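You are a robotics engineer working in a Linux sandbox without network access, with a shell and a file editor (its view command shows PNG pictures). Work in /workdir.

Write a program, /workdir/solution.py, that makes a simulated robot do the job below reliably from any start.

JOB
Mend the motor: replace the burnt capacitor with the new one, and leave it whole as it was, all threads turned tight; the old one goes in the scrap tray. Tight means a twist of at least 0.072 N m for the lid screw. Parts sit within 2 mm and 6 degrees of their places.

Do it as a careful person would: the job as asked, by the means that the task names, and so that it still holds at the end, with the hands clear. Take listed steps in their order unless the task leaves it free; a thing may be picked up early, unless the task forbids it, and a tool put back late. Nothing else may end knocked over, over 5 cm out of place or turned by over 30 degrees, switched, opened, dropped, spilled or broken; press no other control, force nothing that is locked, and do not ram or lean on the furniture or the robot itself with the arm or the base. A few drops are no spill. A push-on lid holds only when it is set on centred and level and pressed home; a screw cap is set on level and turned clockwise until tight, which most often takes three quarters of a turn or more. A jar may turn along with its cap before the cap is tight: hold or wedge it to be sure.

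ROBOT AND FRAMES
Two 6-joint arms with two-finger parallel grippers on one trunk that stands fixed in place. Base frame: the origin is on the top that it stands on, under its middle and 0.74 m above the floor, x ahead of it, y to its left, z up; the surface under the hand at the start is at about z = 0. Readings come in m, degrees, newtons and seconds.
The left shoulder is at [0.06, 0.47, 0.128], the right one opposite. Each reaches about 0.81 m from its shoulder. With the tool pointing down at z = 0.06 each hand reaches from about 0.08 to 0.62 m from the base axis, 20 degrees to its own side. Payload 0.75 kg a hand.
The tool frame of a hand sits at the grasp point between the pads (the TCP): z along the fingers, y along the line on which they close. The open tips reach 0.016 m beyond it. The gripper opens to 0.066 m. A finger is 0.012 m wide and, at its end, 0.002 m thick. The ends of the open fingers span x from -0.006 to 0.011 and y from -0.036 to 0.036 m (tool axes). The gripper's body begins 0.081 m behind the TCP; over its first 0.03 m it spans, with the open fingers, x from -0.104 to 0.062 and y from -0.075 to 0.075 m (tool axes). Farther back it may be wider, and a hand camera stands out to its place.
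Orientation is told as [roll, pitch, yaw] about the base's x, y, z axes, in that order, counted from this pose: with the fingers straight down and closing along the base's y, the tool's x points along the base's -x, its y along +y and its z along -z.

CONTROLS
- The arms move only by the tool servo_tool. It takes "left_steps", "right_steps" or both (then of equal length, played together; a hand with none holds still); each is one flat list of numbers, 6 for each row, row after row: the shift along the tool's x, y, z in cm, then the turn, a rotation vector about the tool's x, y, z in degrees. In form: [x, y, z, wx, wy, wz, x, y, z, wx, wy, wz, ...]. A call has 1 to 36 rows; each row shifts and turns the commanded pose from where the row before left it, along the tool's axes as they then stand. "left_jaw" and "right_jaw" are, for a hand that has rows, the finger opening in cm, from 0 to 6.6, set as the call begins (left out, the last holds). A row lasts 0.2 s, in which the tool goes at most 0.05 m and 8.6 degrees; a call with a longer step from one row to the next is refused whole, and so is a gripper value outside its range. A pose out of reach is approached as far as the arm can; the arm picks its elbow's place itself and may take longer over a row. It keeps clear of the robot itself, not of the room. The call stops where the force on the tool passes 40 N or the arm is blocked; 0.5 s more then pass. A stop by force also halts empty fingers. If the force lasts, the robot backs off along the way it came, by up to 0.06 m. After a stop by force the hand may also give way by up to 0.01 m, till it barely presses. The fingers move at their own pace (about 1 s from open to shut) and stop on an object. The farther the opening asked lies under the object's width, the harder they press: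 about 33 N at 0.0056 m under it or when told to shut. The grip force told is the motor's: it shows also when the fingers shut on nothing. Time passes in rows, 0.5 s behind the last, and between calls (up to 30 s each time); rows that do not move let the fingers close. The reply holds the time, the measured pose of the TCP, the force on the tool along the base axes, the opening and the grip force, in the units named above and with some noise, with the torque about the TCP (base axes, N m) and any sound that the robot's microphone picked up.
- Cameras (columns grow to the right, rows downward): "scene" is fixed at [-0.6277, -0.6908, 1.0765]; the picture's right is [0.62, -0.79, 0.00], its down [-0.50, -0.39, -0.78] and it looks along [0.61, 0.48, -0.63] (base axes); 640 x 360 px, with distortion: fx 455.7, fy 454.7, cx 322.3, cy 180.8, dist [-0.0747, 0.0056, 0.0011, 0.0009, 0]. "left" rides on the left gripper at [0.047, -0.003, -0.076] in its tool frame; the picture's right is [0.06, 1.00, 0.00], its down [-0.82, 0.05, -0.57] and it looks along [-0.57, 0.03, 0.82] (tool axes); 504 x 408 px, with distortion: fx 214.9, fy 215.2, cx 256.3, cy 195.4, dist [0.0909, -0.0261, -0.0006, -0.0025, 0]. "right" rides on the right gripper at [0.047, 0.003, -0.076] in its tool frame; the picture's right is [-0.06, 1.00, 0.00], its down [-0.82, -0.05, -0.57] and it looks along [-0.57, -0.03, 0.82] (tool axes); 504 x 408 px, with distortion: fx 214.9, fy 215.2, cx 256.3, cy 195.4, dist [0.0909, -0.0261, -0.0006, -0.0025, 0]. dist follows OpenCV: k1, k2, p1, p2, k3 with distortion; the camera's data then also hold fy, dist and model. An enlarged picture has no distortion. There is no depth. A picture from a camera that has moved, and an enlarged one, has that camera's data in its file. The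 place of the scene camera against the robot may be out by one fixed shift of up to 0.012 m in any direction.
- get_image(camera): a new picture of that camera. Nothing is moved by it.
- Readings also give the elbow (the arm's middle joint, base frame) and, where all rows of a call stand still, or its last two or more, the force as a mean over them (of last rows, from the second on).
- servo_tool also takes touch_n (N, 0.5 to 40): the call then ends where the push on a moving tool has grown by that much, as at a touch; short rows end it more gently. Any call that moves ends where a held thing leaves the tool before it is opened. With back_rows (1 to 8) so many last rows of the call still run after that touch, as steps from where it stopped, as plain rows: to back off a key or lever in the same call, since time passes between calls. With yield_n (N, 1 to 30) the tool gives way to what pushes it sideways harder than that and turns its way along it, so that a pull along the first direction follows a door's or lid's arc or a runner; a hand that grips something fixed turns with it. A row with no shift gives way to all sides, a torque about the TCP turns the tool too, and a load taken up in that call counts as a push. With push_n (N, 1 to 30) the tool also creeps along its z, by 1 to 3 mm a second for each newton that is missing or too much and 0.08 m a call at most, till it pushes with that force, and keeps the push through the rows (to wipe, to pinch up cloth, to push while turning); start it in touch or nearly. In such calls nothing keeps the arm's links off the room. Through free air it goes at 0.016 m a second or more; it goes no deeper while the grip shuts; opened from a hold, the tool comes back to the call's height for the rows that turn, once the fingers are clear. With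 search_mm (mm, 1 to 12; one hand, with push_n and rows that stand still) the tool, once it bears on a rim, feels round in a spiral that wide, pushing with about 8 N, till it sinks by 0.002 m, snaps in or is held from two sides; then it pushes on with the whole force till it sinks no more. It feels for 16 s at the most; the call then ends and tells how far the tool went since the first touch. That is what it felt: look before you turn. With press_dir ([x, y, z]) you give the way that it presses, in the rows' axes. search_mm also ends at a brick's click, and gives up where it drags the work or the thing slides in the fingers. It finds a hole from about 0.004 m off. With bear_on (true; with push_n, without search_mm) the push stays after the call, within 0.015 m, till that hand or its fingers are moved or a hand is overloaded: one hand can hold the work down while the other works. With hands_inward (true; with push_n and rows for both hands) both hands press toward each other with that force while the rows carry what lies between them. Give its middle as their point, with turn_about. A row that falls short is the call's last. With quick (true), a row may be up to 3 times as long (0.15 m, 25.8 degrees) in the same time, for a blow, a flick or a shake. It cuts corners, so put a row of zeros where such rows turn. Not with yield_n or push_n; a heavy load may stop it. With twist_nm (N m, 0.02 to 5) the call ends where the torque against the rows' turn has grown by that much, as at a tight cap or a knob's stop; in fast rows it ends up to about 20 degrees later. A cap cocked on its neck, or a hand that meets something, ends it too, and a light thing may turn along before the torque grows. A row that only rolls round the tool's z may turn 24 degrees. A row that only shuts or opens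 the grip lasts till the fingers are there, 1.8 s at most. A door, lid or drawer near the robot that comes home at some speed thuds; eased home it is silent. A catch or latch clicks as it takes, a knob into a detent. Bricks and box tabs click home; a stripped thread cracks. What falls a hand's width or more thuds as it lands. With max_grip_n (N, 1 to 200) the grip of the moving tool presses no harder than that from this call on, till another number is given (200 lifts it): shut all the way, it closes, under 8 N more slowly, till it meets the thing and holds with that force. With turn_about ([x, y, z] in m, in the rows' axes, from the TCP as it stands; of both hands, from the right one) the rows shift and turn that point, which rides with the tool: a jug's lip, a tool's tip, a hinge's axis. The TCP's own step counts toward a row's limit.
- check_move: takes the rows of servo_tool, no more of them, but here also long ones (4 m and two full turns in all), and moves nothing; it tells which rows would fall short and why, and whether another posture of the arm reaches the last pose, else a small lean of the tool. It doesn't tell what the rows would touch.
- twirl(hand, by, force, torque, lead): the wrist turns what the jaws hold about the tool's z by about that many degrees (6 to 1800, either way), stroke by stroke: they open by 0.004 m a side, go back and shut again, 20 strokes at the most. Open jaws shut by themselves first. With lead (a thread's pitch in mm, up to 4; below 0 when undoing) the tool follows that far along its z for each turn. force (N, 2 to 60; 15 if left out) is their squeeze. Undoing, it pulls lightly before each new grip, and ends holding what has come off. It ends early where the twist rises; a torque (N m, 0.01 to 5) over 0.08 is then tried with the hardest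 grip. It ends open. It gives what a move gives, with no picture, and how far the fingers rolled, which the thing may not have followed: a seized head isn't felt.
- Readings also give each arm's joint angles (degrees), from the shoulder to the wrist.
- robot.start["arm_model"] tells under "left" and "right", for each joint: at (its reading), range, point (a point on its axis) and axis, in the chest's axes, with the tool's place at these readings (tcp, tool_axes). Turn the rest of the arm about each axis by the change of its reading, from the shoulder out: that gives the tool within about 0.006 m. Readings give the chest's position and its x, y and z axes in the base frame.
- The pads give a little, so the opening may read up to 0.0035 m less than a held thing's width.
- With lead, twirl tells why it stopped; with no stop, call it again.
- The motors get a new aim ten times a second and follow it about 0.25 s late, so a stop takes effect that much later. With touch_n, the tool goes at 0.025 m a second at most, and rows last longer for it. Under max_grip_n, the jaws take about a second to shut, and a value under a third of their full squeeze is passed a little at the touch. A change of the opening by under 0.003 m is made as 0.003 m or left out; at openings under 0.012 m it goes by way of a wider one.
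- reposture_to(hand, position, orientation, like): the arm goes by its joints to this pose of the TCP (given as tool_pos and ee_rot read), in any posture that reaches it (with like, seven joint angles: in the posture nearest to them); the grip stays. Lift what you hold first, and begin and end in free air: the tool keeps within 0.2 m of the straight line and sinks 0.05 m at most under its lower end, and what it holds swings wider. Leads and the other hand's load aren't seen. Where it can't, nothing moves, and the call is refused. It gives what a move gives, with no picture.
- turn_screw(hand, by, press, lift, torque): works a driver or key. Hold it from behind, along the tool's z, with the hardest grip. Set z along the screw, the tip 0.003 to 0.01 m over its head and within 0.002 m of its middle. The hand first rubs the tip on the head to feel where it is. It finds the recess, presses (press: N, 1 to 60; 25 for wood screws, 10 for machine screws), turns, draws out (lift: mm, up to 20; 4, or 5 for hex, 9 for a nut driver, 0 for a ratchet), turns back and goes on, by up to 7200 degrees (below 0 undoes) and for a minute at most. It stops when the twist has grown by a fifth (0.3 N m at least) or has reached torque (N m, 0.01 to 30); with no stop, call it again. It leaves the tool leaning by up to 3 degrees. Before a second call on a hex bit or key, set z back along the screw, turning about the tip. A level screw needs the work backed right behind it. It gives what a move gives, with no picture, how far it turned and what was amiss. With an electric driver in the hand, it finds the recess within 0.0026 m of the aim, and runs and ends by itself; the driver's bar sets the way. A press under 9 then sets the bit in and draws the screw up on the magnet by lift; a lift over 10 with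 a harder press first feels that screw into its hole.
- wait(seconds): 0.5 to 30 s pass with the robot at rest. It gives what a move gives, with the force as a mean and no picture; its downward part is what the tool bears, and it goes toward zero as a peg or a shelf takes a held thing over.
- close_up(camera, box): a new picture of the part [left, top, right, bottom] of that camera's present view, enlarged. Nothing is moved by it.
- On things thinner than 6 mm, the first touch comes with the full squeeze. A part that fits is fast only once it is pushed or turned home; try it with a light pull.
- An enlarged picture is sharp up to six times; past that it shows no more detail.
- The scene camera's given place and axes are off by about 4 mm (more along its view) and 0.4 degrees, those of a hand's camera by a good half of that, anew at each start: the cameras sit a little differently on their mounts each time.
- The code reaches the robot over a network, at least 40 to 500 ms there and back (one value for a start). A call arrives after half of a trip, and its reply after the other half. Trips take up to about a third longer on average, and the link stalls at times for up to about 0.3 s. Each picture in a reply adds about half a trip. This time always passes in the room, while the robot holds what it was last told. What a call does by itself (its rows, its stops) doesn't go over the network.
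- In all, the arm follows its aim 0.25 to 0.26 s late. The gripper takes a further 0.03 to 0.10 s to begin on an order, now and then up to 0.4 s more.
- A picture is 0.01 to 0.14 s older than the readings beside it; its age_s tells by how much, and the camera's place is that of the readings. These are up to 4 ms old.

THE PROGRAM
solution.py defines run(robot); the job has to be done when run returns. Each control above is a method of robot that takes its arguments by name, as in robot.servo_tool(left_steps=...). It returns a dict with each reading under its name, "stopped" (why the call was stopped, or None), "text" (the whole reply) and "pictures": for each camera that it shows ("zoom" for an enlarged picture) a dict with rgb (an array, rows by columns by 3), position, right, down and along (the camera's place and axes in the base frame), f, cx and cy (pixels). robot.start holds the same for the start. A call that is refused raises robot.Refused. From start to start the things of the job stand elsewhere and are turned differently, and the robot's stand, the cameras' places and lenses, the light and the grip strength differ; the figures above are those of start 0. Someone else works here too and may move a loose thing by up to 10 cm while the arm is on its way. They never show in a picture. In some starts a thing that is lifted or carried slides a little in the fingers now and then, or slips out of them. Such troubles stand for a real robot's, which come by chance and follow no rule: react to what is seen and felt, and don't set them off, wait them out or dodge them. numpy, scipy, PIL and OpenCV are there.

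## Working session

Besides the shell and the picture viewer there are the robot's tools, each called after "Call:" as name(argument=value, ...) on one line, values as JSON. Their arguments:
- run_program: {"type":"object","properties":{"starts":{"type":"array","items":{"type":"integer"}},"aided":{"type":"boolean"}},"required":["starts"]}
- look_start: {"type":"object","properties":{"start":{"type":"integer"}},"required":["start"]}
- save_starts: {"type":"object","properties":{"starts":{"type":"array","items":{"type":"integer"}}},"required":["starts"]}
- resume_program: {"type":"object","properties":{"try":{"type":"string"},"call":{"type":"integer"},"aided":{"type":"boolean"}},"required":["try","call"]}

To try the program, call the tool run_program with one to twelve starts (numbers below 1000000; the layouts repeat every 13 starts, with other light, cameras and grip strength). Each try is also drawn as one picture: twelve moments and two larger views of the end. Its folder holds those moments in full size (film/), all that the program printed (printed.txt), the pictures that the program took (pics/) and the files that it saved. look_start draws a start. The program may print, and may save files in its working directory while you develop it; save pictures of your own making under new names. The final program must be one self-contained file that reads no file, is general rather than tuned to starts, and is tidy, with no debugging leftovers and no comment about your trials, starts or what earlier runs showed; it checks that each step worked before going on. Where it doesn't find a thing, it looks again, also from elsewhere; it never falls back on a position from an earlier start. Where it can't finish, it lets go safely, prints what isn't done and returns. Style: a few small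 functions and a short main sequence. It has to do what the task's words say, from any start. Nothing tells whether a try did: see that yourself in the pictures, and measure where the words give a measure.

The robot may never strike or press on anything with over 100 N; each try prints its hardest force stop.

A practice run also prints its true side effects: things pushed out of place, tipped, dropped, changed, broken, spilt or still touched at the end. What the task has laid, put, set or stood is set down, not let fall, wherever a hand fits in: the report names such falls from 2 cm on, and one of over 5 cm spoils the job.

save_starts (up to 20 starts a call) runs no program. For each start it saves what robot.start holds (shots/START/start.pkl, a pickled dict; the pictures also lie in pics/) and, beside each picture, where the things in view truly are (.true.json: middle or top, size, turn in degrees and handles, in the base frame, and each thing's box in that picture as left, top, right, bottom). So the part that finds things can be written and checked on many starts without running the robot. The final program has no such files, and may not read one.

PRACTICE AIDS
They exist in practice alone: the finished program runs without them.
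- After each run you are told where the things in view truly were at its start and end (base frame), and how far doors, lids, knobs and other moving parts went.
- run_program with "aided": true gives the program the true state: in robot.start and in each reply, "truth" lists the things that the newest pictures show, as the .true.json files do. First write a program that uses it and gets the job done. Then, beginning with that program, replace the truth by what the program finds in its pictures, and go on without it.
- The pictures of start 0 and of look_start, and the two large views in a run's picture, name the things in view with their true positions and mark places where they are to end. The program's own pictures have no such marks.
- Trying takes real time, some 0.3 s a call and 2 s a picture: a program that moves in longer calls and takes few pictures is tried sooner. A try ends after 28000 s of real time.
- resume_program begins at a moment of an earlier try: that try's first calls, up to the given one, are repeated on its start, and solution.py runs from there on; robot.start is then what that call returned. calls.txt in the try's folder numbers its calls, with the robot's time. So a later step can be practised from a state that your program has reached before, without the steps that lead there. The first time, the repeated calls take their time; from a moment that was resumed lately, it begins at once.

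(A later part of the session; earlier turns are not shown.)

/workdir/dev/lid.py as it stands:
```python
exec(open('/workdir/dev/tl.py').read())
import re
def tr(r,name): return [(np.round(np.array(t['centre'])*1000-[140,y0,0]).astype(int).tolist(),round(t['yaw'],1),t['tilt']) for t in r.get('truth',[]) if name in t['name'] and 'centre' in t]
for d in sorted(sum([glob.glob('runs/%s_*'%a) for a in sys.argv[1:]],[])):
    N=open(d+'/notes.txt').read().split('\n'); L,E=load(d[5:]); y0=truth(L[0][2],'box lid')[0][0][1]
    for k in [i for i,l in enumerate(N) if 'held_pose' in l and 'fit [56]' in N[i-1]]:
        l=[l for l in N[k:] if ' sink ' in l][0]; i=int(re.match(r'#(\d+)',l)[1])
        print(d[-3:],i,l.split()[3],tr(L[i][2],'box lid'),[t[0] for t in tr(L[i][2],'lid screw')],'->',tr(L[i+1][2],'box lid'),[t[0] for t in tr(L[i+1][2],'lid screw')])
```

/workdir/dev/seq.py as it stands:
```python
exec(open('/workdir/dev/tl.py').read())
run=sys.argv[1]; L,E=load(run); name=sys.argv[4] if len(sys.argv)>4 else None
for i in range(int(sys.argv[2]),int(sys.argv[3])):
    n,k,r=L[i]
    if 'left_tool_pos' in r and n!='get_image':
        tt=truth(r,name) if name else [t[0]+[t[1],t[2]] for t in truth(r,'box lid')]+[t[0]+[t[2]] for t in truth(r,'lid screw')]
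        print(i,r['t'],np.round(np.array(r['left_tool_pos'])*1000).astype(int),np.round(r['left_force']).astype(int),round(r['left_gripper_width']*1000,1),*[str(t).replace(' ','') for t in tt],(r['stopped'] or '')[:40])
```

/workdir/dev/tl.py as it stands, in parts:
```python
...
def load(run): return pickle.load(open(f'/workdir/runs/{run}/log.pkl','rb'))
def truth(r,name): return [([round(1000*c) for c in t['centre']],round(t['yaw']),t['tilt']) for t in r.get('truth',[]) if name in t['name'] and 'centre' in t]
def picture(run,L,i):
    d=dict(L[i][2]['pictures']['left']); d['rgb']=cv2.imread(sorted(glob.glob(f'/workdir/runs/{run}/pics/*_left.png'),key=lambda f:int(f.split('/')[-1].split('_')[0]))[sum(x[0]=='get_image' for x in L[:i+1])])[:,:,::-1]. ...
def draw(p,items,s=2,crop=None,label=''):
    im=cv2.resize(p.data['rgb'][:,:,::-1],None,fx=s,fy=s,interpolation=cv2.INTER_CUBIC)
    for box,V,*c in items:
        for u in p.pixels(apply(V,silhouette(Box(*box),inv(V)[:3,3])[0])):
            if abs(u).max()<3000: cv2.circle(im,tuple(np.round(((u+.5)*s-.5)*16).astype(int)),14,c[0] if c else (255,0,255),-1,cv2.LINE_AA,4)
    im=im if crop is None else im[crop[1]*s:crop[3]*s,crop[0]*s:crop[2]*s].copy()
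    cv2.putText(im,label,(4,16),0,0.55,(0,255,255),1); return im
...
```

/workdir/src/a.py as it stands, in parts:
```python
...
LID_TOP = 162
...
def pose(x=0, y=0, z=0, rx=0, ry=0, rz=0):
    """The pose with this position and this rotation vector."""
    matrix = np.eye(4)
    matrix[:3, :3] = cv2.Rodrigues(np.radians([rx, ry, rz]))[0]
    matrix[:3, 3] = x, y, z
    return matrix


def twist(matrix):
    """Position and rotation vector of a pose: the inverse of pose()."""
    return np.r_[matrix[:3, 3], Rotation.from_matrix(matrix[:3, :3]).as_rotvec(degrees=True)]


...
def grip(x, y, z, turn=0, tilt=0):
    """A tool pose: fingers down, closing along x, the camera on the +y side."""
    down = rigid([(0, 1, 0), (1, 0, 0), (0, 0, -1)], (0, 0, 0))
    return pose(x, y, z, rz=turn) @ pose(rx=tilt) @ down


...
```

```bash
cd /workdir; ls runs | tail -14; python3 dev/lid.py 042 046 049
```

```text
048_start405
048_start409
049_start500
049_start501
049_start502
049_start503
049_start504
049_start505
049_start506
049_start507
049_start508
049_start509
049_start510
049_start511
300 242 False [([0, 0, 147], -90.0, 1)] [[-1, 45, 154], [0, -45, 154]] -> [([0, 0, 143], -90.0, 1)] [[0, 42, 153], [0, -46, 152]]
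301 234 False [([1, 3, 150], -90.0, 0)] [[1, 49, 156], [2, -43, 157]] -> [([0, 3, 144], -89.0, 2)] [[-1, 50, 153], [1, -43, 153]]
301 273 False [([-1, 2, 149], -90.0, 0)] [[-1, 47, 156], [-1, -45, 156]] -> [([0, 1, 142], -90.0, 0)] [[0, 46, 152], [0, -46, 152]]
302 260 False [([1, 2, 149], -90.0, 0)] [[1, 48, 156], [2, -44, 156]] -> [([0, 0, 142], -90.0, 0)] [[0, 46, 152], [0, -46, 152]]
303 269 False [([2, -1, 149], -90.0, 0)] [[1, 44, 156], [1, -48, 156]] -> [([0, 1, 142], -90.0, 0)] [[0, 46, 152], [0, -46, 152]]
305 219 False [([-1, 2, 149], -90.0, 0)] [[-1, 48, 156], [-2, -44, 156]] -> [([0, 0, 142], -90.0, 0)] [[0, 46, 152], [0, -46, 152]]
306 255 False [([2, 0, 148], -90.0, 0)] [[3, 46, 155], [3, -45, 155]] -> [([0, 0, 142], -90.0, 0)] [[0, 46, 152], [0, -46, 152]]
307 241 False [([1, 1, 149], -90.0, 0)] [[1, 46, 156], [1, -46, 156]] -> [([-4, -2, 146], -98.0, 0)] [[3, 43, 153], [-11, -47, 153]]
307 277 False [([1, 0, 149], -90.0, 0)] [[1, 45, 156], [0, -46, 156]] -> [([0, 1, 142], -90.0, 0)] [[0, 46, 152], [0, -46, 152]]
308 230 False [([1, 0, 150], -90.0, 0)] [[0, 46, 156], [0, -46, 157]] -> [([0, 1, 142], -90.0, 0)] [[0, 46, 152], [0, -46, 152]]
309 228 False [([-1, 1, 150], -90.0, 0)] [[-1, 46, 157], [-1, -46, 157]] -> [([0, 0, 142], -90.0, 0)] [[0, 46, 152], [0, -46, 152]]
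310 240 False [([0, 1, 150], -90.0, 0)] [[0, 47, 157], [0, -45, 157]] -> [([0, 0, 142], -90.0, 0)] [[0, 46, 152], [0, -46, 152]]
311 224 False [([1, -1, 150], -90.0, 1)] [[0, 44, 157], [2, -47, 157]] -> [([0, 1, 142], -90.0, 0)] [[0, 46, 152], [2, -47, 153]]
400 126 False [([141, -87, 20], -90.0, 0)] [[141, -41, 27]] -> [([141, -87, 20], -90.0, 0)] [[141, -41, 27]]
400 273 True [([0, 0, 142], -90.0, 0)] [[0, 46, 152], [0, -46, 152]] -> [([0, 0, 142], -90.0, 0)] [[0, 46, 152], [0, -46, 152]]
401 130 False [([143, -91, 20], -90.0, 0)] [[143, -45, 27]] -> [([143, -91, 20], -90.0, 0)] [[143, -45, 27]]
401 235 False [([0, 3, 148], -86.0, 1)] [[-4, 49, 154], [-2, -37, 172]] -> [([0, 3, 146], -87.0, 0)] [[-2, 49, 153], [-13, -43, 168]]
401 277 True [([0, 0, 142], -90.0, 0)] [[0, 46, 152], [-16, -45, 164]] -> [([0, 0, 142], -90.0, 0)] [[0, 46, 152], [-16, -44, 164]]
402 130 False [([147, -88, 20], -90.0, 0)] [[148, -43, 27]] -> [([147, -88, 20], -90.0, 0)] [[148, -43, 27]]
402 242 True [([1, -1, 146], -89.0, 0)] [[1, 44, 153], [3, -48, 153]] -> [([-1, 0, 142], -90.0, 0)] [[0, 46, 152], [0, -46, 152]]
403 129 False [([144, -88, 20], -90.0, 0)] [[144, -43, 27]] -> [([144, -88, 20], -90.0, 0)] [[144, -43, 27]]
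403 258 True [([-1, 1, 145], -91.0, 1)] [[0, 46, 152], [-6, -46, 153]] -> [([0, 1, 142], -90.0, 0)] [[0, 46, 152], [0, -46, 152]]
404 133 False [([143, -90, 20], -90.0, 0)] [[143, -45, 27]] -> [([143, -90, 20], -90.0, 0)] [[143, -45, 27]]
404 239 True [([0, 0, 142], -90.0, 0)] [[0, 46, 152], [0, -46, 152]] -> [([0, 0, 142], -90.0, 0)] [[0, 46, 152], [0, -46, 152]]
405 128 False [([142, -89, 20], -90.0, 0)] [[143, -43, 27]] -> [([142, -89, 20], -90.0, 0)] [[143, -43, 27]]
405 233 True [([0, 1, 142], -90.0, 0)] [[0, 47, 152], [0, -45, 152]] -> [([0, 1, 142], -90.0, 0)] [[0, 47, 152], [0, -45, 152]]
406 133 False [([148, -89, 20], -89.0, 0)] [[147, -43, 27]] -> [([148, -89, 20], -89.0, 0)] [[147, -43, 27]]
406 260 True [([0, 0, 142], -90.0, 0)] [[0, 46, 152], [0, -46, 152]] -> [([0, 0, 142], -90.0, 0)] [[0, 46, 152], [0, -46, 152]]
407 135 False [([146, -89, 20], -90.0, 0)] [[146, -44, 27]] -> [([146, -89, 20], -90.0, 0)] [[146, -44, 27]]
407 254 True [([0, 1, 142], -90.0, 0)] [[0, 46, 152], [0, -46, 152]] -> [([0, 1, 142], -90.0, 0)] [[0, 46, 152], [0, -46, 152]]
408 131 False [([143, -89, 20], -90.0, 0)] [[144, -44, 27]] -> [([143, -89, 20], -90.0, 0)] [[144, -44, 27]]
408 242 True [([0, 1, 142], -90.0, 0)] [[0, 46, 152], [0, -46, 152]] -> [([0, 1, 142], -90.0, 0)] [[0, 46, 152], [0, -46, 152]]
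409 128 False [([144, -89, 20], -90.0, 0)] [[144, -44, 27]] -> [([144, -89, 20], -90.0, 0)] [[144, -44, 27]]
409 228 True [([0, 1, 142], -90.0, 0)] [[0, 46, 152], [0, -46, 152]] -> [([0, 1, 142], -90.0, 0)] [[0, 46, 152], [0, -46, 152]]
410 133 False [([146, -87, 20], -90.0, 0)] [[146, -41, 27]] -> [([146, -87, 20], -90.0, 0)] [[146, -41, 27]]
410 241 True [([2, 1, 146], -90.0, 0)] [[3, 47, 153], [3, -45, 153]] -> [([3, 0, 144], -90.0, 4)] [[4, 46, 153], [3, -45, 153]]
410 283 True [([0, 0, 142], -90.0, 0)] [[0, 46, 152], [0, -46, 152]] -> [([0, 0, 142], -90.0, 0)] [[0, 46, 152], [0, -46, 152]]
411 141 False [([144, -92, 20], -90.0, 0)] [[144, -46, 27]] -> [([144, -92, 20], -90.0, 0)] [[144, -46, 27]]
411 235 True [([0, 0, 142], -90.0, 0)] [[0, 46, 152], [0, -46, 152]] -> [([0, 0, 142], -90.0, 0)] [[0, 46, 152], [0, -46, 152]]
500 128 False [([144, -87, 20], -90.0, 0)] [[143, -42, 27]] -> [([144, -87, 20], -90.0, 0)] [[143, -42, 27]]
500 247 False [([0, 1, 149], -90.0, 1)] [[0, 47, 156], [-1, -45, 157]] -> [([0, 0, 142], -90.0, 0)] [[0, 46, 152], [0, -46, 152]]
501 128 False [([145, -92, 20], -90.0, 0)] [[144, -45, 27]] -> [([145, -92, 20], -90.0, 0)] [[144, -45, 27]]
501 235 False [([0, -1, 148], -90.0, 1)] [[-1, 45, 155], [-1, -47, 154]] -> [([0, 1, 142], -90.0, 0)] [[0, 46, 152], [0, -46, 152]]
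502 136 False [([147, -90, 20], -90.0, 0)] [[147, -45, 27]] -> [([147, -90, 20], -90.0, 0)] [[147, -45, 27]]
502 236 False [([2, -1, 148], -90.0, 0)] [[2, 44, 155], [2, -48, 155]] -> [([0, 1, 144], -90.0, 0)] [[2, 44, 153], [0, -46, 152]]
503 251 True [([0, 2, 176], 90.0, 180)] [[112, -170, 17]] -> [([0, 2, 176], 90.0, 180)] [[112, -170, 17]]
503 294 True [([0, 0, 176], 90.0, 180)] [] -> [([0, 0, 176], 90.0, 180)] []
504 128 False [([143, -91, 20], -90.0, 0)] [[143, -45, 27]] -> [([143, -91, 20], -90.0, 0)] [[143, -45, 27]]
504 225 False [([0, -1, 150], -90.0, 0)] [[0, 45, 156], [0, -46, 157]] -> [([-1, 1, 142], -90.0, 0)] [[0, 46, 152], [0, -46, 152]]
505 129 False [([144, -90, 20], -90.0, 0)] [[144, -45, 27]] -> [([144, -90, 20], -90.0, 0)] [[144, -45, 27]]
505 238 False [([0, -1, 148], -90.0, 0)] [[0, 44, 155], [-1, -48, 155]] -> [([0, 0, 143], -90.0, 1)] [[0, 43, 153], [0, -46, 152]]
506 123 False [([149, -90, 20], -90.0, 0)] [[148, -44, 27]] -> [([149, -90, 20], -90.0, 0)] [[148, -44, 27]]
506 297 False [([1, 0, 150], -89.0, 0)] [[1, 46, 157], [2, -46, 157]] -> [([0, 0, 142], -90.0, 0)] [[0, 46, 152], [0, -46, 152]]
507 130 False [([145, -90, 20], -90.0, 0)] [[145, -44, 27]] -> [([145, -90, 20], -90.0, 0)] [[145, -44, 27]]
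507 240 False [([1, 0, 149], -90.0, 0)] [[1, 45, 156], [1, -47, 156]] -> [([0, 0, 142], -90.0, 0)] [[0, 46, 152], [0, -46, 152]]
508 127 False [([143, -90, 20], -90.0, 0)] [[143, -43, 27]] -> [([143, -90, 20], -90.0, 0)] [[143, -43, 27]]
508 236 False [([1, 0, 150], -90.0, 0)] [[1, 46, 157], [1, -46, 157]] -> [([0, 1, 142], -90.0, 0)] [[0, 46, 152], [0, -46, 152]]
509 124 False [([146, -90, 20], -90.0, 0)] [[146, -45, 27]] -> [([146, -90, 20], -90.0, 0)] [[146, -45, 27]]
509 229 False [([1, 0, 148], -90.0, 0)] [[1, 45, 154], [1, -47, 155]] -> [([0, 0, 142], -90.0, 0)] [[0, 46, 152], [0, -46, 152]]
510 134 False [([148, -85, 20], -90.0, 0)] [[148, -40, 27]] -> [([148, -85, 20], -90.0, 0)] [[148, -40, 27]]
510 241 False [([1, 0, 150], -90.0, 0)] [[1, 45, 157], [1, -47, 157]] -> [([0, 0, 142], -90.0, 0)] [[0, 46, 152], [0, -46, 152]]
511 138 False [([145, -91, 20], -90.0, 0)] [[145, -46, 27]] -> [([145, -91, 20], -90.0, 0)] [[145, -46, 27]]
511 259 False [([1, -2, 147], -90.0, 1)] [[2, 43, 154], [2, -48, 153]] -> [([0, -2, 144], -91.0, 2)] [[1, 44, 153], [-1, -48, 153]]
511 297 False [([0, 1, 150], -90.0, 0)] [[-1, 47, 157], [1, -45, 157]] -> [([0, 0, 142], -90.0, 0)] [[0, 46, 152], [0, -46, 152]]
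```

```bash
cd /workdir; python3 dev/seq.py 049_start505 236 290 | cut -c1-210; cat runs/049_start505/printed.txt
```

```text
236 362.7 [141 112 159] [-1  0  1] 54.9 [140,98,151,-90,0] [140,143,157,0] [140,51,158,0] 
237 363.5 [141 112 157] [0 2 0] 54.9 [140,98,148,-90,0] [140,143,155,0] [140,51,155,0] 
238 364.3 [141 113 157] [-1  0 -1] 54.9 [140,99,148,-90,0] [140,144,155,0] [139,52,155,0] 
239 365.3 [141 112 157] [0 0 0] 65.9 [140,100,143,-90,1] [140,143,153,4] [140,54,152,0] 
240 366.6 [141 113 213] [ 0  0 -2] 65.9 [140,101,142,-90,0] [143,144,153,6] [140,54,152,0] 
241 367.5 [141 125 231] [ 0 -1 -3] 65.9 [139,101,143,-90,2] [141,145,154,8] [140,54,152,0] 
242 368.6 [141 125 232] [ 1 -1 -2] 65.9 [140,100,142,-90,0] [134,150,153,3] [140,54,152,0] 
244 369.9 [141 140 219] [ 1 -5  2] 65.9 [140,100,142,-90,0] [134,150,153,3] [140,54,152,0] 
245 370.7 [141 142 207] [ 0 -5  2] 65.9 [140,100,142,-90,0] [134,150,153,3] [140,54,152,0] 
246 371.8 [141 142 207] [ 1 -5  2] 65.9 [140,100,142,-90,0] [134,150,153,3] [140,54,152,0] 
248 375.8 [141 143 207] [ 1 -3  1] 18.3 [140,100,142,-90,0] [134,150,153,3] [140,54,152,0] 
249 377.0 [140 142 190] [ 1 -4  2] 18.3 [140,100,142,-90,0] [134,150,153,3] [140,54,152,0] 
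250 378.2 [141 142 186] [ 0 -1  5] 18.3 [140,100,142,-90,0] [134,150,153,3] [140,54,152,0] 
251 379.4 [141 144 185] [-1  3 -1] 18.3 [140,101,142,-90,0] [134,151,153,3] [140,54,152,0] 
252 380.6 [140 143 185] [-1  5 -3] 18.3 [140,101,142,-90,0] [134,151,153,3] [140,54,152,0] 
253 382.0 [139 141 185] [ 0 -1  3] 18.3 [140,101,142,-90,0] [134,151,153,3] [140,54,152,0] 
254 383.2 [141 142 186] [ 1 -3  0] 18.3 [140,101,142,-90,0] [135,151,153,4] [140,54,152,0] 
255 384.4 [141 143 187] [ 1 -5  1] 18.3 [140,101,142,-90,0] [134,150,153,3] [140,54,152,0] 
256 385.2 [140 144 187] [ 0 -1 -2] 18.3 [140,101,142,-90,0] [134,150,153,3] [140,54,152,0] 
257 386.1 [140 143 181] [0 2 0] 18.3 [140,101,142,-90,0] [134,150,153,3] [140,54,152,0] 
258 386.9 [141 143 178] [0 5 5] 18.3 [140,101,142,-90,0] [134,150,153,3] [140,54,152,0] 
259 387.8 [141 142 178] [-1  5 12] 18.3 [140,101,142,-90,0] [134,150,153,3] [140,54,152,0] 
260 388.7 [141 142 178] [-1 10 18] 18.3 [140,101,142,-90,0] [134,150,153,3] [140,54,152,0] 
261 389.5 [141 142 178] [ 0  1 10] 18.3 [140,100,142,-90,0] [134,150,153,4] [140,54,152,0] 
262 391.0 [140 142 178] [0 2 9] 18.5 [140,100,142,-90,0] [134,150,153,4] [140,54,152,0] 
263 393.7 [136 141 178] [-1 -6  1] 7.0 [140,101,142,-90,0] [134,151,153,3] [140,54,152,0] stopped in row 7 (left hand): the torque
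264 395.7 [136 141 178] [ 0 -1  0] 17.1 [140,101,142,-90,0] [134,150,153,3] [140,54,152,0] 
265 396.9 [136 142 178] [ 0 -2 10] 16.9 [140,101,142,-90,0] [134,150,153,4] [140,54,152,0] 
266 399.4 [135 144 178] [-3  5  7] 7.8 [140,100,142,-90,0] [135,150,152,4] [140,54,152,0] 
267 400.2 [135 144 178] [-2  6  8] 7.7 [140,100,142,-90,0] [135,150,152,4] [140,54,152,0] 
268 401.0 [135 144 178] [-3  3 13] 7.7 [140,100,142,-90,0] [135,150,152,4] [140,54,152,0] 
269 402.0 [135 144 178] [-2  3  9] 7.8 [140,100,142,-90,0] [135,150,152,4] [140,54,152,0] 
270 402.8 [135 144 178] [-3  4 11] 7.8 [140,100,142,-90,0] [135,150,152,4] [140,54,152,0] 
271 403.6 [135 144 178] [-4  3 11] 7.8 [140,100,142,-90,0] [135,150,152,4] [140,54,152,0] 
272 404.4 [135 144 178] [-3  4 10] 7.8 [140,100,142,-90,0] [135,150,152,4] [140,54,152,0] 
273 405.2 [135 144 178] [-3  6 11] 7.8 [140,100,142,-90,0] [135,150,152,4] [140,54,152,0] 
274 406.0 [135 144 178] [-2  4 11] 7.8 [140,100,142,-90,0] [135,150,152,4] [140,54,152,0] 
275 406.8 [135 144 178] [-4  7  9] 7.8 [140,100,142,-90,0] [135,150,152,4] [140,54,152,0] 
276 407.6 [135 144 178] [-3  6  8] 7.8 [140,100,142,-90,0] [135,150,152,4] [140,54,152,0] 
277 408.4 [135 144 178] [-3  5  6] 7.8 [140,100,142,-90,0] [135,150,152,4] [140,54,152,0] 
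278 409.2 [134 144 178] [-4  6 10] 7.8 [140,100,142,-90,0] [135,150,152,4] [140,54,152,0] 
279 410.1 [134 144 178] [-3  6 10] 7.7 [140,100,142,-90,0] [135,150,152,4] [140,54,152,0] 
280 410.9 [134 144 178] [-3  7 13] 7.7 [140,100,142,-90,0] [135,150,152,4] [140,54,152,0] 
281 411.7 [134 144 178] [-4  7 11] 7.8 [140,100,142,-90,0] [135,150,152,4] [140,54,152,0] 
282 412.5 [134 144 178] [-4  7 10] 7.8 [140,100,142,-90,0] [135,150,152,4] [140,54,152,0] 
283 413.7 [134 144 178] [-4  6  0] 7.8 [140,100,142,-90,0] [135,150,152,4] [140,54,152,0] 
284 415.8 [136 143 178] [0 1 0] 16.8 [140,100,142,-90,0] [135,150,152,3] [140,54,152,0] 
285 417.0 [136 143 178] [0 2 4] 16.8 [140,100,142,-90,0] [134,150,152,4] [140,54,152,0] 
286 419.2 [137 144 178] [0 2 4] 7.8 [140,100,142,-91,0] [135,150,152,3] [140,54,152,0] 
287 420.0 [137 144 178] [0 2 4] 7.8 [140,100,142,-91,0] [135,150,152,3] [140,54,152,0] 
288 420.8 [137 144 178] [-1  3  3] 7.7 [140,100,142,-91,0] [135,150,152,3] [140,54,152,0] 
289 421.6 [137 144 178] [0 2 4] 7.8 [140,100,142,-91,0] [135,150,152,4] [140,54,152,0] 
tighten_screw: the fingers missed a screw; trying again
tighten_screw: the fingers missed a screw; trying again
Not done: the fingers missed a screw
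```

```bash
cd /workdir; python3 dev/seq.py 049_start503 88 108 | cut -c1-210; grep -n "^#\(9[0-9]\|10[0-9]\) " runs/049_start503/notes.txt | cut -c1-250
```

```text
89 177.8 [142 121 178] [-1  0  1] 66.0 [140,100,142,-90,0] [140,146,152,0] [140,54,152,0] 
90 179.1 [140 122 178] [0 2 0] 66.0 [140,100,142,-90,0] [140,146,152,0] [140,54,152,0] 
91 179.9 [140 122 178] [-1  0  1] 66.0 [140,100,142,-90,0] [140,146,152,0] [140,54,152,0] 
92 180.7 [140 122 174] [-1  1 -1] 66.0 [140,100,142,-90,0] [140,146,152,0] [140,54,152,0] 
93 181.6 [140 121 170] [0 1 1] 66.0 [140,100,142,-90,0] [140,146,152,0] [140,54,152,0] 
94 182.4 [140 120 165] [-1  2  0] 66.0 [140,100,142,-90,0] [140,146,152,0] [140,54,152,0] 
95 183.3 [140 120 160] [0 0 0] 66.0 [140,100,142,-90,0] [140,146,152,0] [140,54,152,0] 
96 184.1 [140 119 155] [0 1 0] 66.0 [140,100,142,-90,0] [140,146,152,0] [140,54,152,0] 
97 185.1 [141 118 152] [0 2 0] 66.0 [140,100,142,-90,0] [140,146,152,0] [140,54,152,0] 
98 185.9 [140 119 150] [0 2 0] 66.0 [140,100,142,-90,0] [140,146,152,0] [140,54,152,0] 
99 186.8 [140 119 150] [-1  2  0] 66.0 [140,100,142,-90,0] [140,146,152,0] [140,54,152,0] 
100 188.7 [141 119 150] [-1  1  0] 55.1 [140,100,142,-90,0] [140,146,152,0] [140,54,152,0] 
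101 191.0 [141 120 164] [ 0  1 -2] 55.1 [140,101,156,-90,0] [140,147,163,0] [140,55,164,0] 
102 192.1 [141 121 212] [ 0  0 -3] 55.1 [139,102,204,-90,0] [140,148,211,0] [139,56,211,0] 
103 194.8 [286  29 214] [ 3 -5  3] 0.0 [250,-24,24,93,180] [252,-70,17,180] [247,23,17,180] stopped in row 7 (left hand): the held t
104 196.6 [286  29 214] [ 1 -3  1] 13.9 [250,-24,24,93,180] [252,-70,17,180] [247,23,17,180] 
105 197.5 [286  30 217] [-4  7 -4] 13.9 [250,-24,24,93,180] [252,-70,17,180] [247,23,17,180] 
106 198.3 [286  29 217] [-1  0  1] 13.9 [250,-24,24,93,180] [252,-70,17,180] [247,23,17,180] 
107 200.6 [141 128 232] [ 2 -5  2] 65.8 [250,-24,24,93,180] [252,-70,17,180] [247,23,17,180] 
39:#91 settle (3)  t180 [ -1.1  22.9 177.3] [-3.6 -0.7 -0.3] F[-0.6, 0.3, 1.2] w66.0
40:#99 sink (8) False t187 [ -1.1  20.4 149.5] [ 0.9  0.5 -0.3] F[-0.6, 1.5, -0.3] w66.0
41:#100 jaw (1)  t189 [ -0.9  20.3 149.7] [ 0.9  0.7 -0.3] F[-0.9, 0.7, 0.4] w55.1
42:#100 take (16) [-20.7   0.8 -11.2 127.3 126.9   0.2] t189 [ -0.9  20.3 149.7] [ 0.9  0.7 -0.3] F[-0.9, 0.7, 0.4] w55.1
43:#103    TEXT heard: thud | stopped in row 7 (left hand): the held thing left the tool; the commanded pose is now the measured one
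44:#104 jaw (1)  t197 [145.3 -70.9 213.5] [0.6 0.5 0.1] F[0.7, -2.6, 1.3] w13.9
45:#109   fit [150] [0.8] moved [-0.2  0.1  0.4 -0.   0.  -0. ]
46:#109   fit [56] [0.46] moved [ 4.5 -0.4  6.4  1.5  5.7 -0.1]
```

```bash
cd /workdir; cat dev/rep.py; echo ------; cat dev/hand.py; echo -----; python3 - <<'E'
exec(open('/workdir/dev/tl.py').read())
L,E=load('049_start505')
for t in L[238][2]['truth']: print(t)
E
grep -n "^#2[23][0-9] " runs/049_start505/notes.txt | cut -c1-200
```

```text
exec(open('/workdir/dev/tl.py').read())
from multiprocessing import Pool
def one(run):
    L,E=load(run); st=L[0][2]; ch=Chain(st); est=Estimate(ch,st); out=[]; first=True; n=0; t=time.time()
    for i,(nm,k,r) in enumerate(L):
        if nm!='get_image': continue
        p=picture(run,L,i); q=L[i-1][2]
        est.moved_to(p,ch.inverse(read_tool(q),np.array(q['left_joint angles'])[Chain.JOINTS]))
        for e in E:
            if e[0]!=i: continue
            boxes=[Box(*b) for b in e[1]]
            if boxes[0] not in (FITTED_LID,PLATE): continue
            if first: est.guess_motor(est.camera()@e[2]@pose(z=LID_TOP)); first=False
            n+=1; reach=12 if n==2 else 8 if n<7 else 5
            s,c,sh=fit(p,boxes,lambda x: inv(est.camera(x))@est.motor(x),est.state,est.covariance,reach)
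            est.state,est.covariance=s,c
            V=inv(est.camera())@est.motor(); d=twist(inv(e[3]@pose(z=160))@V@pose(z=160))
            out.append('%s%s'%('/'.join('%d'%(100*x) for x in sh),'(was %s d%.1f)'%('/'.join('%d'%(100*x) for x in e[4]),norm(d[:2])) if abs(sh-e[4]).max()>0.08 or norm(d[:2])>0.6 else ''))
    return run[-3:]+' %.1fs '%(time.time()-t)+' '.join(out)
if __name__=='__main__':
    R=sorted(d[5:] for a in sys.argv[1:] for d in glob.glob('runs/%s_*'%a))
    for o in Pool(4).map(one,R): print(o)
------
exec(open('/workdir/dev/tl.py').read())
import re
def vec(s): return np.array(s.split(),float)
def cases(runs):
  for d in sorted(sum([glob.glob('runs/%s_*'%a) for a in runs],[])):
    N=open(d+'/notes.txt').read().split('\n'); L,E=load(d[5:]); st=L[0][2]
    state=vec(re.findall(r'\[(.*?)\]',[l for l in N if ' state ' in l][0])[0])
    mount=inv(read_tool(st))@read_camera(st['pictures']['left'])@pose(*state[12:18]); y0=truth(st,'box lid')[0][0][1]
    for k in [i for i,l in enumerate(N) if 'held_pose' in l]:
        i=int(re.match(r'#(\d+)',N[k])[1]); e=[e for e in E if e[0]==i][-1]; box=Box(*e[1][0])
        ls=[l for l in N[k:] if ' settle ' in l or ' jaw ' in l]
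        if ' jaw ' in ls[0]: continue
        l=ls[0]; j=int(re.match(r'#(\d+)',l)[1]); p,r=map(vec,re.findall(r'\[(.*?)\]',l)[:2]); T=pose(*p,*r)@grip(0,0,0)
        cap=box.size[0]==20; t=np.array(truth(L[j][2],'new cap' if cap else 'box lid')[0][0])-[140,y0,0]
        yield d[5:],cap,box._replace(),picture(d[5:],L,i),mount,mount@e[2],T,t
if __name__=='__main__':
  R={True:[],False:[]}
  for run,cap,box,p,mount,held,T,t in cases(sys.argv[1:]):
    o=[]; rr=[]
    err=lambda h:(T@h@[0,0,-16 if cap else -20,1])[:3]-t
    rr+=list(err(held))
    for sp in ((1,1,1,1,1,1),(3,1.2,4,1,7,1)):
        x,_,sh=fit(p,[box],lambda x:inv(mount)@pose(*x)@held,np.zeros(6),np.diag(np.square(sp,dtype=float)),6)
        o.append('%s %.2f x%s'%(err(pose(*x)@held).round(1),sh[0],x[[0,2,4]].round(1))); rr+=list(err(pose(*x)@held))
    R[cap].append(rr)
    print(run[-3:],'cap' if cap else 'lid',err(held).round(1),'|',' | '.join(o))
  for c in R: print(c,np.mean(R[c],0),np.std(R[c],0))
-----
{'name': 'terminal box lid', 'centre': [0.14, 0.099, 0.148], 'size': [0.112, 0.056, 0.04], 'yaw': -90.0, 'tilt': 0, 'foot_top_z': [0.128, 0.169]}
{'name': 'new capacitor', 'centre': [0.14, 0.114, 0.14], 'size': [0.038, 0.02, 0.033], 'yaw': -90.0, 'tilt': 1, 'foot_top_z': [0.123, 0.157]}
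{'name': 'lid screw', 'centre': [0.14, 0.144, 0.155], 'size': [0.009, 0.009, 0.034], 'yaw': -55.0, 'tilt': 0, 'foot_top_z': [0.138, 0.173]}
{'name': 'lid screw', 'centre': [0.139, 0.052, 0.155], 'size': [0.009, 0.009, 0.034], 'yaw': -48.0, 'tilt': 0, 'foot_top_z': [0.138, 0.172]}
{'name': 'scrap', 'top': [0.252, 0.365, 0.004], 'size': [0.116, 0.086], 'yaw': -83.0}
{'name': 'returned motor', 'centre': [0.14, 0.092, 0.072], 'size': [0.186, 0.11, 0.128], 'yaw': -90.0, 'tilt': 0, 'foot_top_z': [0.008, 0.136]}
{'name': 'stubby screwdriver', 'centre': [0.043, -0.111, 0.017], 'size': [0.095, 0.036, 0.033], 'yaw': 110.0, 'tilt': 0, 'foot_top_z': [0.0, 0.033], 'handles': [[0.052, -0.135, 0.016]]}
{'name': 'scrap tray', 'centre': [0.252, 0.365, 0.015], 'size': [0.13, 0.1, 0.03], 'yaw': -83.0, 'tilt': 0, 'foot_top_z': [0.0, 0.03]}
{'name': 'leaflet', 'centre': [0.471, 0.328, 0.133], 'size': [0.42, 0.193, 0.265], 'yaw': -88.0, 'tilt': 0, 'foot_top_z': [0.0, 0.265]}
97:#220 sink (8) False t344 [144.8 -71.2  29.2] [ 0.3 -0.  -0.4] F[-0.3, 0.3, -0.1] w65.8
98:#221 jaw (1)  t346 [144.8 -71.2  29.2] [ 0.3 -0.  -0.4] F[-0.1, 0.4, -0.3] w54.9
99:#221 take (17) [-19.4  -0.6 -10.8 127.3 127.1   0.4] t346 [144.8 -71.2  29.2] [ 0.3 -0.  -0.4] F[-0.1, 0.4, -0.3] w54.9
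100:#227   fit [56] [0.83] moved [ 0.5  1.2 -0.4 -0.   0.1  0. ]
101:#227 held_pose (2) [-18.2  -0.2 -10.4 127.3 127.1   0.5] 
102:#232 settle (4)  t359 [  0.1  18.7 169.6] [-1.3 -0.5 -0.2] F[-1.0, 0.4, -0.2] w54.9
103:#238 sink (6) False t364 [  0.3  17.7 156.9] [ 0.6 -0.  -0.3] F[-0.6, 0.5, -1.2] w54.9
104:#239 jaw (1)  t365 [  0.3  17.6 157. ] [ 0.6 -0.  -0.3] F[0.3, -0.4, -0.2] w65.9
```

```bash
cd /workdir; cat > dev/lid2.py <<'E'
exec(open('/workdir/dev/tl.py').read())
import re
def vec(s): return np.array(s.split(),float)
def st(l):
    b=re.findall(r'\[(.*?)\]',l); b=[x for x in b if ',' not in x]; p,r=map(vec,b[-2:]); return pose(*p,*r)@grip(0,0,0)
R=[]
for d in sorted(sum([glob.glob('runs/%s_*'%a) for a in sys.argv[1:]],[])):
    if d.endswith('503'): continue
    N=open(d+'/notes.txt').read().split('\n'); L,E=load(d[5:]); y0=truth(L[0][2],'box lid')[0][0][1]
    first=None
    for k in [i for i,l in enumerate(N) if 'held_pose' in l and 'fit [56]' in N[i-1]]:
        held=pose(*vec(re.findall(r'\[(.*?)\]',N[k])[0]))
        tk=[l for l in N[:k] if ' take ' in l][-1]; Tt=st(tk)
        if int(re.match(r'#(\d+)',N[k])[1])<170 and Tt[2,3]>100:
            first=twist(Tt@held@pose(z=-LID_TOP)@pose(z=140))[[0,1,5]]; continue
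        l=[l for l in N[k:] if ' sink ' in l][0]; i=int(re.match(r'#(\d+)',l)[1])
        s=[l for l in N[k:] if ' settle ' in l][0]
        est=twist(st(l)@held@pose(z=-20)); t=truth(L[i][2],'box lid')[0]; tr=np.array(t[0])-[140,y0,0]
        e=est[:3]-tr
        print(d[-3:],'est',est[[0,1,2,3,4,5]].round(1),'true',tr,'est-true',e.round(1),'first',None if first is None else first.round(1))
        R.append(np.r_[est[:3],tr,e,first if first is not None else [np.nan]*3])
R=np.array(R); print(np.nanmean(R,0)); print(np.nanstd(R,0))
ok=~np.isnan(R[:,-1]); print(ok.sum(),np.corrcoef(R[ok,6],R[ok,9])[0,1],np.corrcoef(R[ok,7],R[ok,10])[0,1],np.std(R[ok,6:8]-R[ok,9:11],0))
E
python3 dev/lid2.py 046 049
```

```text
400 est [  1.1   0.7 140.5   0.1  -0.1   0.1] true [  0   0 142] est-true [ 1.1  0.7 -1.5] first [ 0.7  0.  -0.1]
401 est [  0.3  -0.7 135.3   1.1   0.1   0.1] true [  0   3 148] est-true [  0.3  -3.7 -12.7] first [ 0.8 -0.3  0. ]
401 est [  0.8  -0.4 141.2   0.2   0.1  -0. ] true [  0   0 142] est-true [ 0.8 -0.4 -0.8] first [ 0.8 -0.3  0. ]
402 est [  0.9  -0.2 146.   -0.4  -0.1   0.5] true [  1  -1 146] est-true [-0.1  0.8  0. ] first [-0.9  1.  -0.2]
403 est [  0.1  -0.2 143.6  -0.2  -0.4   0.2] true [ -1   1 145] est-true [ 1.1 -1.2 -1.4] first [ 0.2 -0.   0. ]
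404 est [  0.7  -0.7 141.2   0.5  -0.   -0.1] true [  0   0 142] est-true [ 0.7 -0.7 -0.8] first [ 1.1 -0.3  0.2]
405 est [ -0.   -0.4 141.6  -0.1  -0.1  -0.1] true [  0   1 142] est-true [-0.  -1.4 -0.4] first [-0.2 -1.3 -0. ]
406 est [ -1.6   0.1 141.3   0.3   0.1  -0.1] true [  0   0 142] est-true [-1.6  0.1 -0.7] first [-1.8 -0.  -0.3]
407 est [ -0.9   0.1 141.8  -0.3  -0.    0.1] true [  0   1 142] est-true [-0.9 -0.9 -0.2] first [-0.6 -0.7 -0.1]
408 est [  1.   -0.2 141.8  -0.   -0.    0.1] true [  0   1 142] est-true [ 1.  -1.2 -0.2] first [ 0.5 -0.2 -0.2]
409 est [  0.2  -0.1 141.5   0.2   0.1   0.2] true [  0   1 142] est-true [ 0.2 -1.1 -0.5] first [-0.3 -0.7  0.1]
410 est [  1.3   0.4 145.5  -0.2  -0.2  -0.1] true [  2   1 146] est-true [-0.7 -0.6 -0.5] first [-1.8 -0.7 -0.3]
410 est [ -0.9  -1.1 140.4   0.5   0.5  -0.3] true [  0   0 142] est-true [-0.9 -1.1 -1.6] first [-1.8 -0.7 -0.3]
411 est [  0.    0.1 140.6   0.1  -0.2  -0.1] true [  0   0 142] est-true [ 0.   0.1 -1.4] first [ 0.6 -0.2 -0.1]
500 est [  1.    0.4 149.1  -0.7  -0.1  -0.3] true [  0   1 149] est-true [ 1.  -0.6  0.1] first [ 1.1 -0.9 -0. ]
501 est [ -0.3  -0.1 147.1   0.8  -0.   -0.1] true [  0  -1 148] est-true [-0.3  0.9 -0.9] first [-0.2  0.4 -0.1]
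502 est [  0.5  -1.1 147.9   0.2   0.   -0.1] true [  2  -1 148] est-true [-1.5 -0.1 -0.1] first [-1.4 -0.5 -0.3]
504 est [  0.4  -0.5 148.8  -0.2   0.   -0.1] true [  0  -1 150] est-true [ 0.4  0.5 -1.2] first [ 0.7 -0.1  0.1]
505 est [ -0.   -0.5 147.1   0.3   0.1  -0.2] true [  0  -1 148] est-true [-0.   0.5 -0.9] first [-0.3  0.4  0.1]
506 est [ -0.4   0.2 149.2  -0.1   0.1   0.4] true [  1   0 150] est-true [-1.4  0.2 -0.8] first [-1.6  0.3 -0.3]
507 est [  0.7   0.3 148.5  -0.2  -0.1  -0. ] true [  1   0 149] est-true [-0.3  0.3 -0.5] first [-0.5  0.3 -0.2]
508 est [  0.6   0.1 148.1  -0.1   0.    0.1] true [  1   0 150] est-true [-0.4  0.1 -1.9] first [ 0.1  0.4 -0.1]
509 est [  0.6  -0.2 147.3  -0.3   0.   -0.3] true [  1   0 148] est-true [-0.4 -0.2 -0.7] first [0.  0.1 0.2]
510 est [  0.3  -0.7 149.2  -0.    0.1   0.3] true [  1   0 150] est-true [-0.7 -0.7 -0.8] first [-1.2 -0.8 -0. ]
511 est [  0.9  -1.4 145.7   0.4  -0.2  -0.1] true [  1  -2 147] est-true [-0.1  0.6 -1.3] first [-0.9  0.   0. ]
511 est [ -0.2   0.9 149.3  -0.3  -0.1   0.3] true [  0   1 150] est-true [-0.2 -0.1 -0.7] first [-0.9  0.   0. ]
[  0.28  -0.19 144.6    0.38   0.15 145.85  -0.11  -0.34  -1.25  -0.29  -0.19  -0.08]
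[0.68 0.54 3.77 0.68 0.99 3.28 0.77 0.95 2.34 0.92 0.5  0.15]
26 0.8444981356215074 0.5759939596287401 [0.49 0.78]
```

```bash
cd /workdir; python3 - <<'E'
exec(open('/workdir/dev/tl.py').read())
ims=[]
for run,after in (('049_start505',240),('049_start502',238),('049_start500',249),('049_start503',215)):
    L,E=load(run); i=[k for k in range(after,len(L)) if L[k][0]=='get_image'][0]
    ims.append(draw(picture(run,L,i),[],2,(130,30,400,330),f'{run[-3:]} #{i}'))
cv2.imwrite('v.png',np.vstack([np.hstack(ims[:2]),np.hstack(ims[2:])]))
E
```

```text
(no output)
```

View /workdir/v.png

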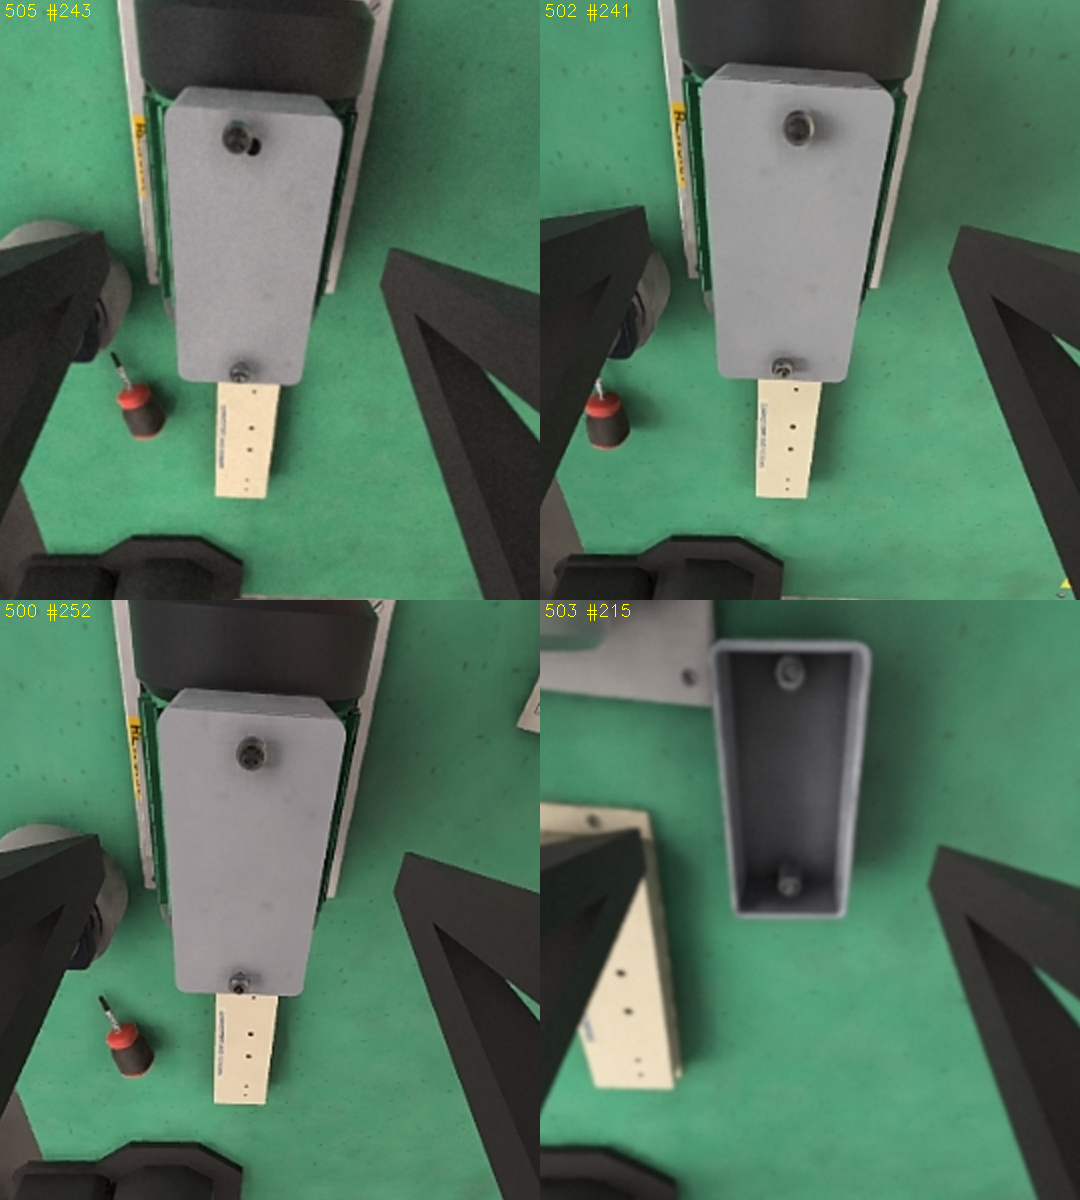

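```bash
cd /workdir; python3 - <<'E'
exec(open('/workdir/dev/tl.py').read())
import re
for a in ('042','046','049'):
  o=[]
  for d in sorted(glob.glob('runs/%s_*'%a)):
    N=open(d+'/notes.txt').read().split('\n'); L,E=load(d[5:]); t0=truth(L[0][2],'box lid')[0][0]
    i=int(re.match(r'#(\d+)',[l for l in N if ' take ' in l][0])[1])
    o.append('%s%s'%tuple(str((np.array(truth(L[k][2],'box lid')[0][0])-t0)[:2].tolist()).replace(' ','') for k in (i-1,i)))
  print(t0,*o)
E
for r in 212 302; do d=$(ls -d runs/*_start$r | tail -1); echo $d; grep -n -B3 -A2 "left the tool" $d/notes.txt | cut -c1-200; done; cat dev/e.py | head -30
```

```text
[140, 100, 142] [0,0][0,0] [0,0][0,0] [0,0][0,0] [0,0][0,0] [0,0][0,0] [0,0][0,0] [0,0][-1,0] [0,0][0,0] [0,0][0,0] [0,0][0,0] [0,0][0,0] [0,0][0,0]
[140, 100, 142] [0,0][0,0] [0,0][0,0] [0,0][0,0] [0,0][0,0] [0,0][0,0] [0,0][0,0] [0,0][0,0] [0,0][0,0] [0,0][0,0] [0,0][0,0] [0,0][0,0] [0,0][0,0]
[140, 50, 142] [0,0][0,0] [0,0][0,0] [0,0][0,0] [0,0][0,0] [0,0][0,0] [0,0][0,0] [0,0][0,0] [0,0][0,0] [0,0][0,0] [0,0][0,0] [0,0][0,0] [0,0][0,0]
runs/040_start212
49-#120 reach_screw (13)  t257 [ -0.3  47.2 178.3] [ 0.4 -0.1 -0.9] F[1.4, -2.3, 3.4] w17.6
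50-#122 stroke (2) 33.980 t262 [ -0.1  47.  178.4] [ 0.3 -0.2 32.2] F[1.1, -2.2, 3.9] w7.8
51-#124 stroke (2) 17.001 t267 [  0.2  46.6 178.3] [ 0.1 -0.1 16.3] F[-0.4, -0.4, -0.1] w7.7
52:#133    TEXT stopped in row 2 (left hand): the held thing left the tool; the commanded pose is now the measured one
53-#134 jaw (1)  t291 [ -5.7  45.3 178.3] [  0.4   0.5 112.3] F[-0.4, 0.4, -0.1] w14.0
54-#136 RES slow lean10 -63 -80 | -100(-0.2 w7.8) -102(-0.2 w7.8) OUT -102
--
58-#154 reach_screw (18)  t317 [ -0.8 -45.2 178.1] [ 0.2  0.  -3.5] F[-0.6, -0.9, 1.7] w18.3
59-#156 stroke (2) 33.905 t322 [  0.2 -45.5 178.1] [ 0.  -0.1 30. ] F[1.5, -2.3, 1.3] w7.8
60-#158 stroke (2) 17.181 t327 [ -0.1 -45.3 178.3] [ 0.1 -0.1 13.9] F[0.6, -3.1, 4.3] w7.7
61:#167    TEXT stopped in row 11 (left hand): the held thing left the tool; the commanded pose is now the measured one
62-#168 jaw (1)  t353 [ -6.7 -47.2 178.2] [  0.6   0.4 100.9] F[0.7, -1.7, 2.7] w14.0
63-#170 RES slow lean16 -102 -102 | -103(+0.0 w7.8) -104(-0.1 w7.8) OUT -104
--
75-#213 reach_screw (16)  t428 [ -0.8 -46.3 178. ] [ 0.6  0.1 -3.9] F[0.4, 3.0, 7.1] w18.3
76-#215 stroke (2) 34.582 t433 [  0.9 -47.  178.2] [ 0.1 -0.2 30.7] F[3.8, -2.6, 10.2] w7.7
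77-#217 stroke (2) 17.313 t438 [  0.3 -47.4 178.2] [-0.  -0.1 13.7] F[1.8, -0.7, 5.2] w7.8
78:#226    TEXT stopped in row 7 (left hand): the held thing left the tool; the commanded pose is now the measured one
79-#227 jaw (1)  t459 [ -6.9 -44.7 178.3] [ 1.1  0.1 71.5] F[0.3, -1.8, 1.4] w14.0
80-#229 RES fast lean12 -83 -92 | -108(+0.1 w7.8) -108(+0.3 w8.0) OUT -108
--
92-#279 reach_screw (19)  t544 [ -0.5 -44.2 178. ] [ 0.3  0.1 -3.9] F[-0.5, 1.5, 0.1] w17.6
93-#281 stroke (2) 33.920 t549 [ -0.1 -44.6 178.3] [ 0.1  0.  30. ] F[0.1, 4.0, -0.5] w7.8
94-#283 stroke (2) 16.826 t554 [  0.2 -45.2 179.1] [ 0.  -0.2 14.2] F[1.1, -3.0, 5.2] w7.4
95:#292    TEXT stopped in row 13 (left hand): the held thing left the tool; the commanded pose is now the measured one
96-#293 jaw (1)  t586 [ -6.4 -47.2 178.2] [  0.2   0.9 105.7] F[-0.4, -0.5, 0.1] w14.0
97-#295 RES creep lean12 -107 -107 | -108(+0.1 w7.8) -109(-0.1 w7.8) OUT -109
runs/042_start302
50-#95 sink (7) False t172 [ -0.4  19.5 151.4] [ 0.4 -0.2 -0.2] F[-0.1, -1.9, -0.4] w65.9
51-#96 jaw (1)  t173 [ -0.8  19.5 151.4] [ 0.4 -0.1 -0.2] F[-0.7, -0.6, -0.8] w54.9
52-#96 take (14) [-20.3  -0.1 -10.4 127.2 127.3  -0.4] t173 [ -0.8  19.5 151.4] [ 0.4 -0.1 -0.2] F[-0.7, -0.6, -0.8] w54.9
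53:#98    TEXT stopped in row 2 (left hand): the held thing left the tool; the commanded pose is now the measured one
54-#99 jaw (1)  t178 [ -0.5  20.  213.9] [ 0.4  0.  -0.3] F[-0.1, -0.5, 0.8] w34.4
55-#104   fit [150] [0.79] moved [-0.1  0.1  0.2 -0.   0.   0. ]

def tr(arm,name):
    y0=round(arm.estimate.state[19]/50)*50
    return [(*np.round(np.array(t['centre'])*1000-[140,y0,0]).astype(int).tolist(),int(t['yaw']+90),t['tilt']) for t in arm.reply.get('truth',[]) if name in t['name'] and 'centre' in t]
def dev_run(robot):
    arm=Arm(robot); find_motor(arm)
    try:
        for h in (14,20,20,30,30):
            held=take(arm,CAPACITOR,find(arm,'new',CAPACITOR,arm.estimate.motor()@pose(16,-183,RACK_TOP),grip(0,5,70,tilt=-12)),CAPACITOR_HOLD)
            arm.move(raised(arm.tool(),h),step=4); a=tr(arm,'new cap'); arm.jaw(23); arm.rise(150); arm.jaw(66); arm.look(); note('RES new',h,a,'->',tr(arm,'new cap'))
    except Unfinished as e: note('RES',e); withdraw(arm)
    undo_screws(arm); attempt(park_lid,arm,free_place(arm))
    try:
        for h in (14,20,20,30,30):
            take(arm,CAPACITOR,on_motor(arm,CAPACITOR,CAPACITOR_SEAT),CAPACITOR_HOLD)
            arm.move(raised(arm.tool(),h),step=4); a=tr(arm,'burnt'); arm.jaw(23); arm.rise(230); arm.jaw(66); arm.look(); note('RES old',h,a,'->',tr(arm,'burnt'))
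    except (Unfinished,TypeError) as e: note('RES',e); withdraw(arm)
```

```bash
cd /workdir; python3 dev/seq.py 042_start302 96 104 | cut -c1-200; d=$(ls -d runs/*_start212 | head -1); echo $d; grep -n -B2 -A1 "left the tool" $d/notes.txt | cut -c1-200 | head -12; grep -l "left the tool" runs/*/notes.txt
```

```text
96 173.1 [133 117 156] [-1 -1 -1] 54.9 [140,100,142,-90,0] [140,146,152,0] [140,54,152,0] 
97 175.3 [134 117 169] [ 0  0 -4] 54.9 [141,100,156,-90,0] [140,146,163,0] [140,54,163,0] 
98 176.5 [133 118 218] [ 0  0 -3] 20.3 [140,100,142,-90,0] [140,146,152,0] [140,54,152,0] stopped in row 2 (left hand): the held t
99 177.7 [133 118 218] [0 0 1] 34.4 [140,100,142,-90,0] [140,146,152,0] [140,54,152,0] 
100 178.5 [133 119 220] [ 0  1 -2] 34.4 [140,100,142,-90,0] [140,146,152,0] [140,54,152,0] 
101 179.5 [133 119 221] [-1  3 -1] 34.4 [140,100,142,-90,0] [140,146,152,0] [140,54,152,0] 
102 180.3 [134 127 231] [ 1 -1 -2] 65.9 [140,100,142,-90,0] [140,146,152,0] [140,54,152,0] 
103 181.4 [134 128 232] [ 0 -1 -2] 65.9 [140,100,142,-90,0] [140,146,152,0] [140,54,152,0] 
runs/036_start212
runs/034_start200/notes.txt
runs/034_start201/notes.txt
runs/035_start208/notes.txt
runs/036_start215/notes.txt
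runs/036_start216/notes.txt
runs/036_start217/notes.txt
runs/038_start212/notes.txt
runs/039_start215/notes.txt
runs/040_start212/notes.txt
runs/040_start215/notes.txt
runs/042_start302/notes.txt
runs/042_start303/notes.txt
runs/047_start303/notes.txt
runs/047_start311/notes.txt
runs/047_start402/notes.txt
runs/049_start503/notes.txt
runs/049_start509/notes.txt
```

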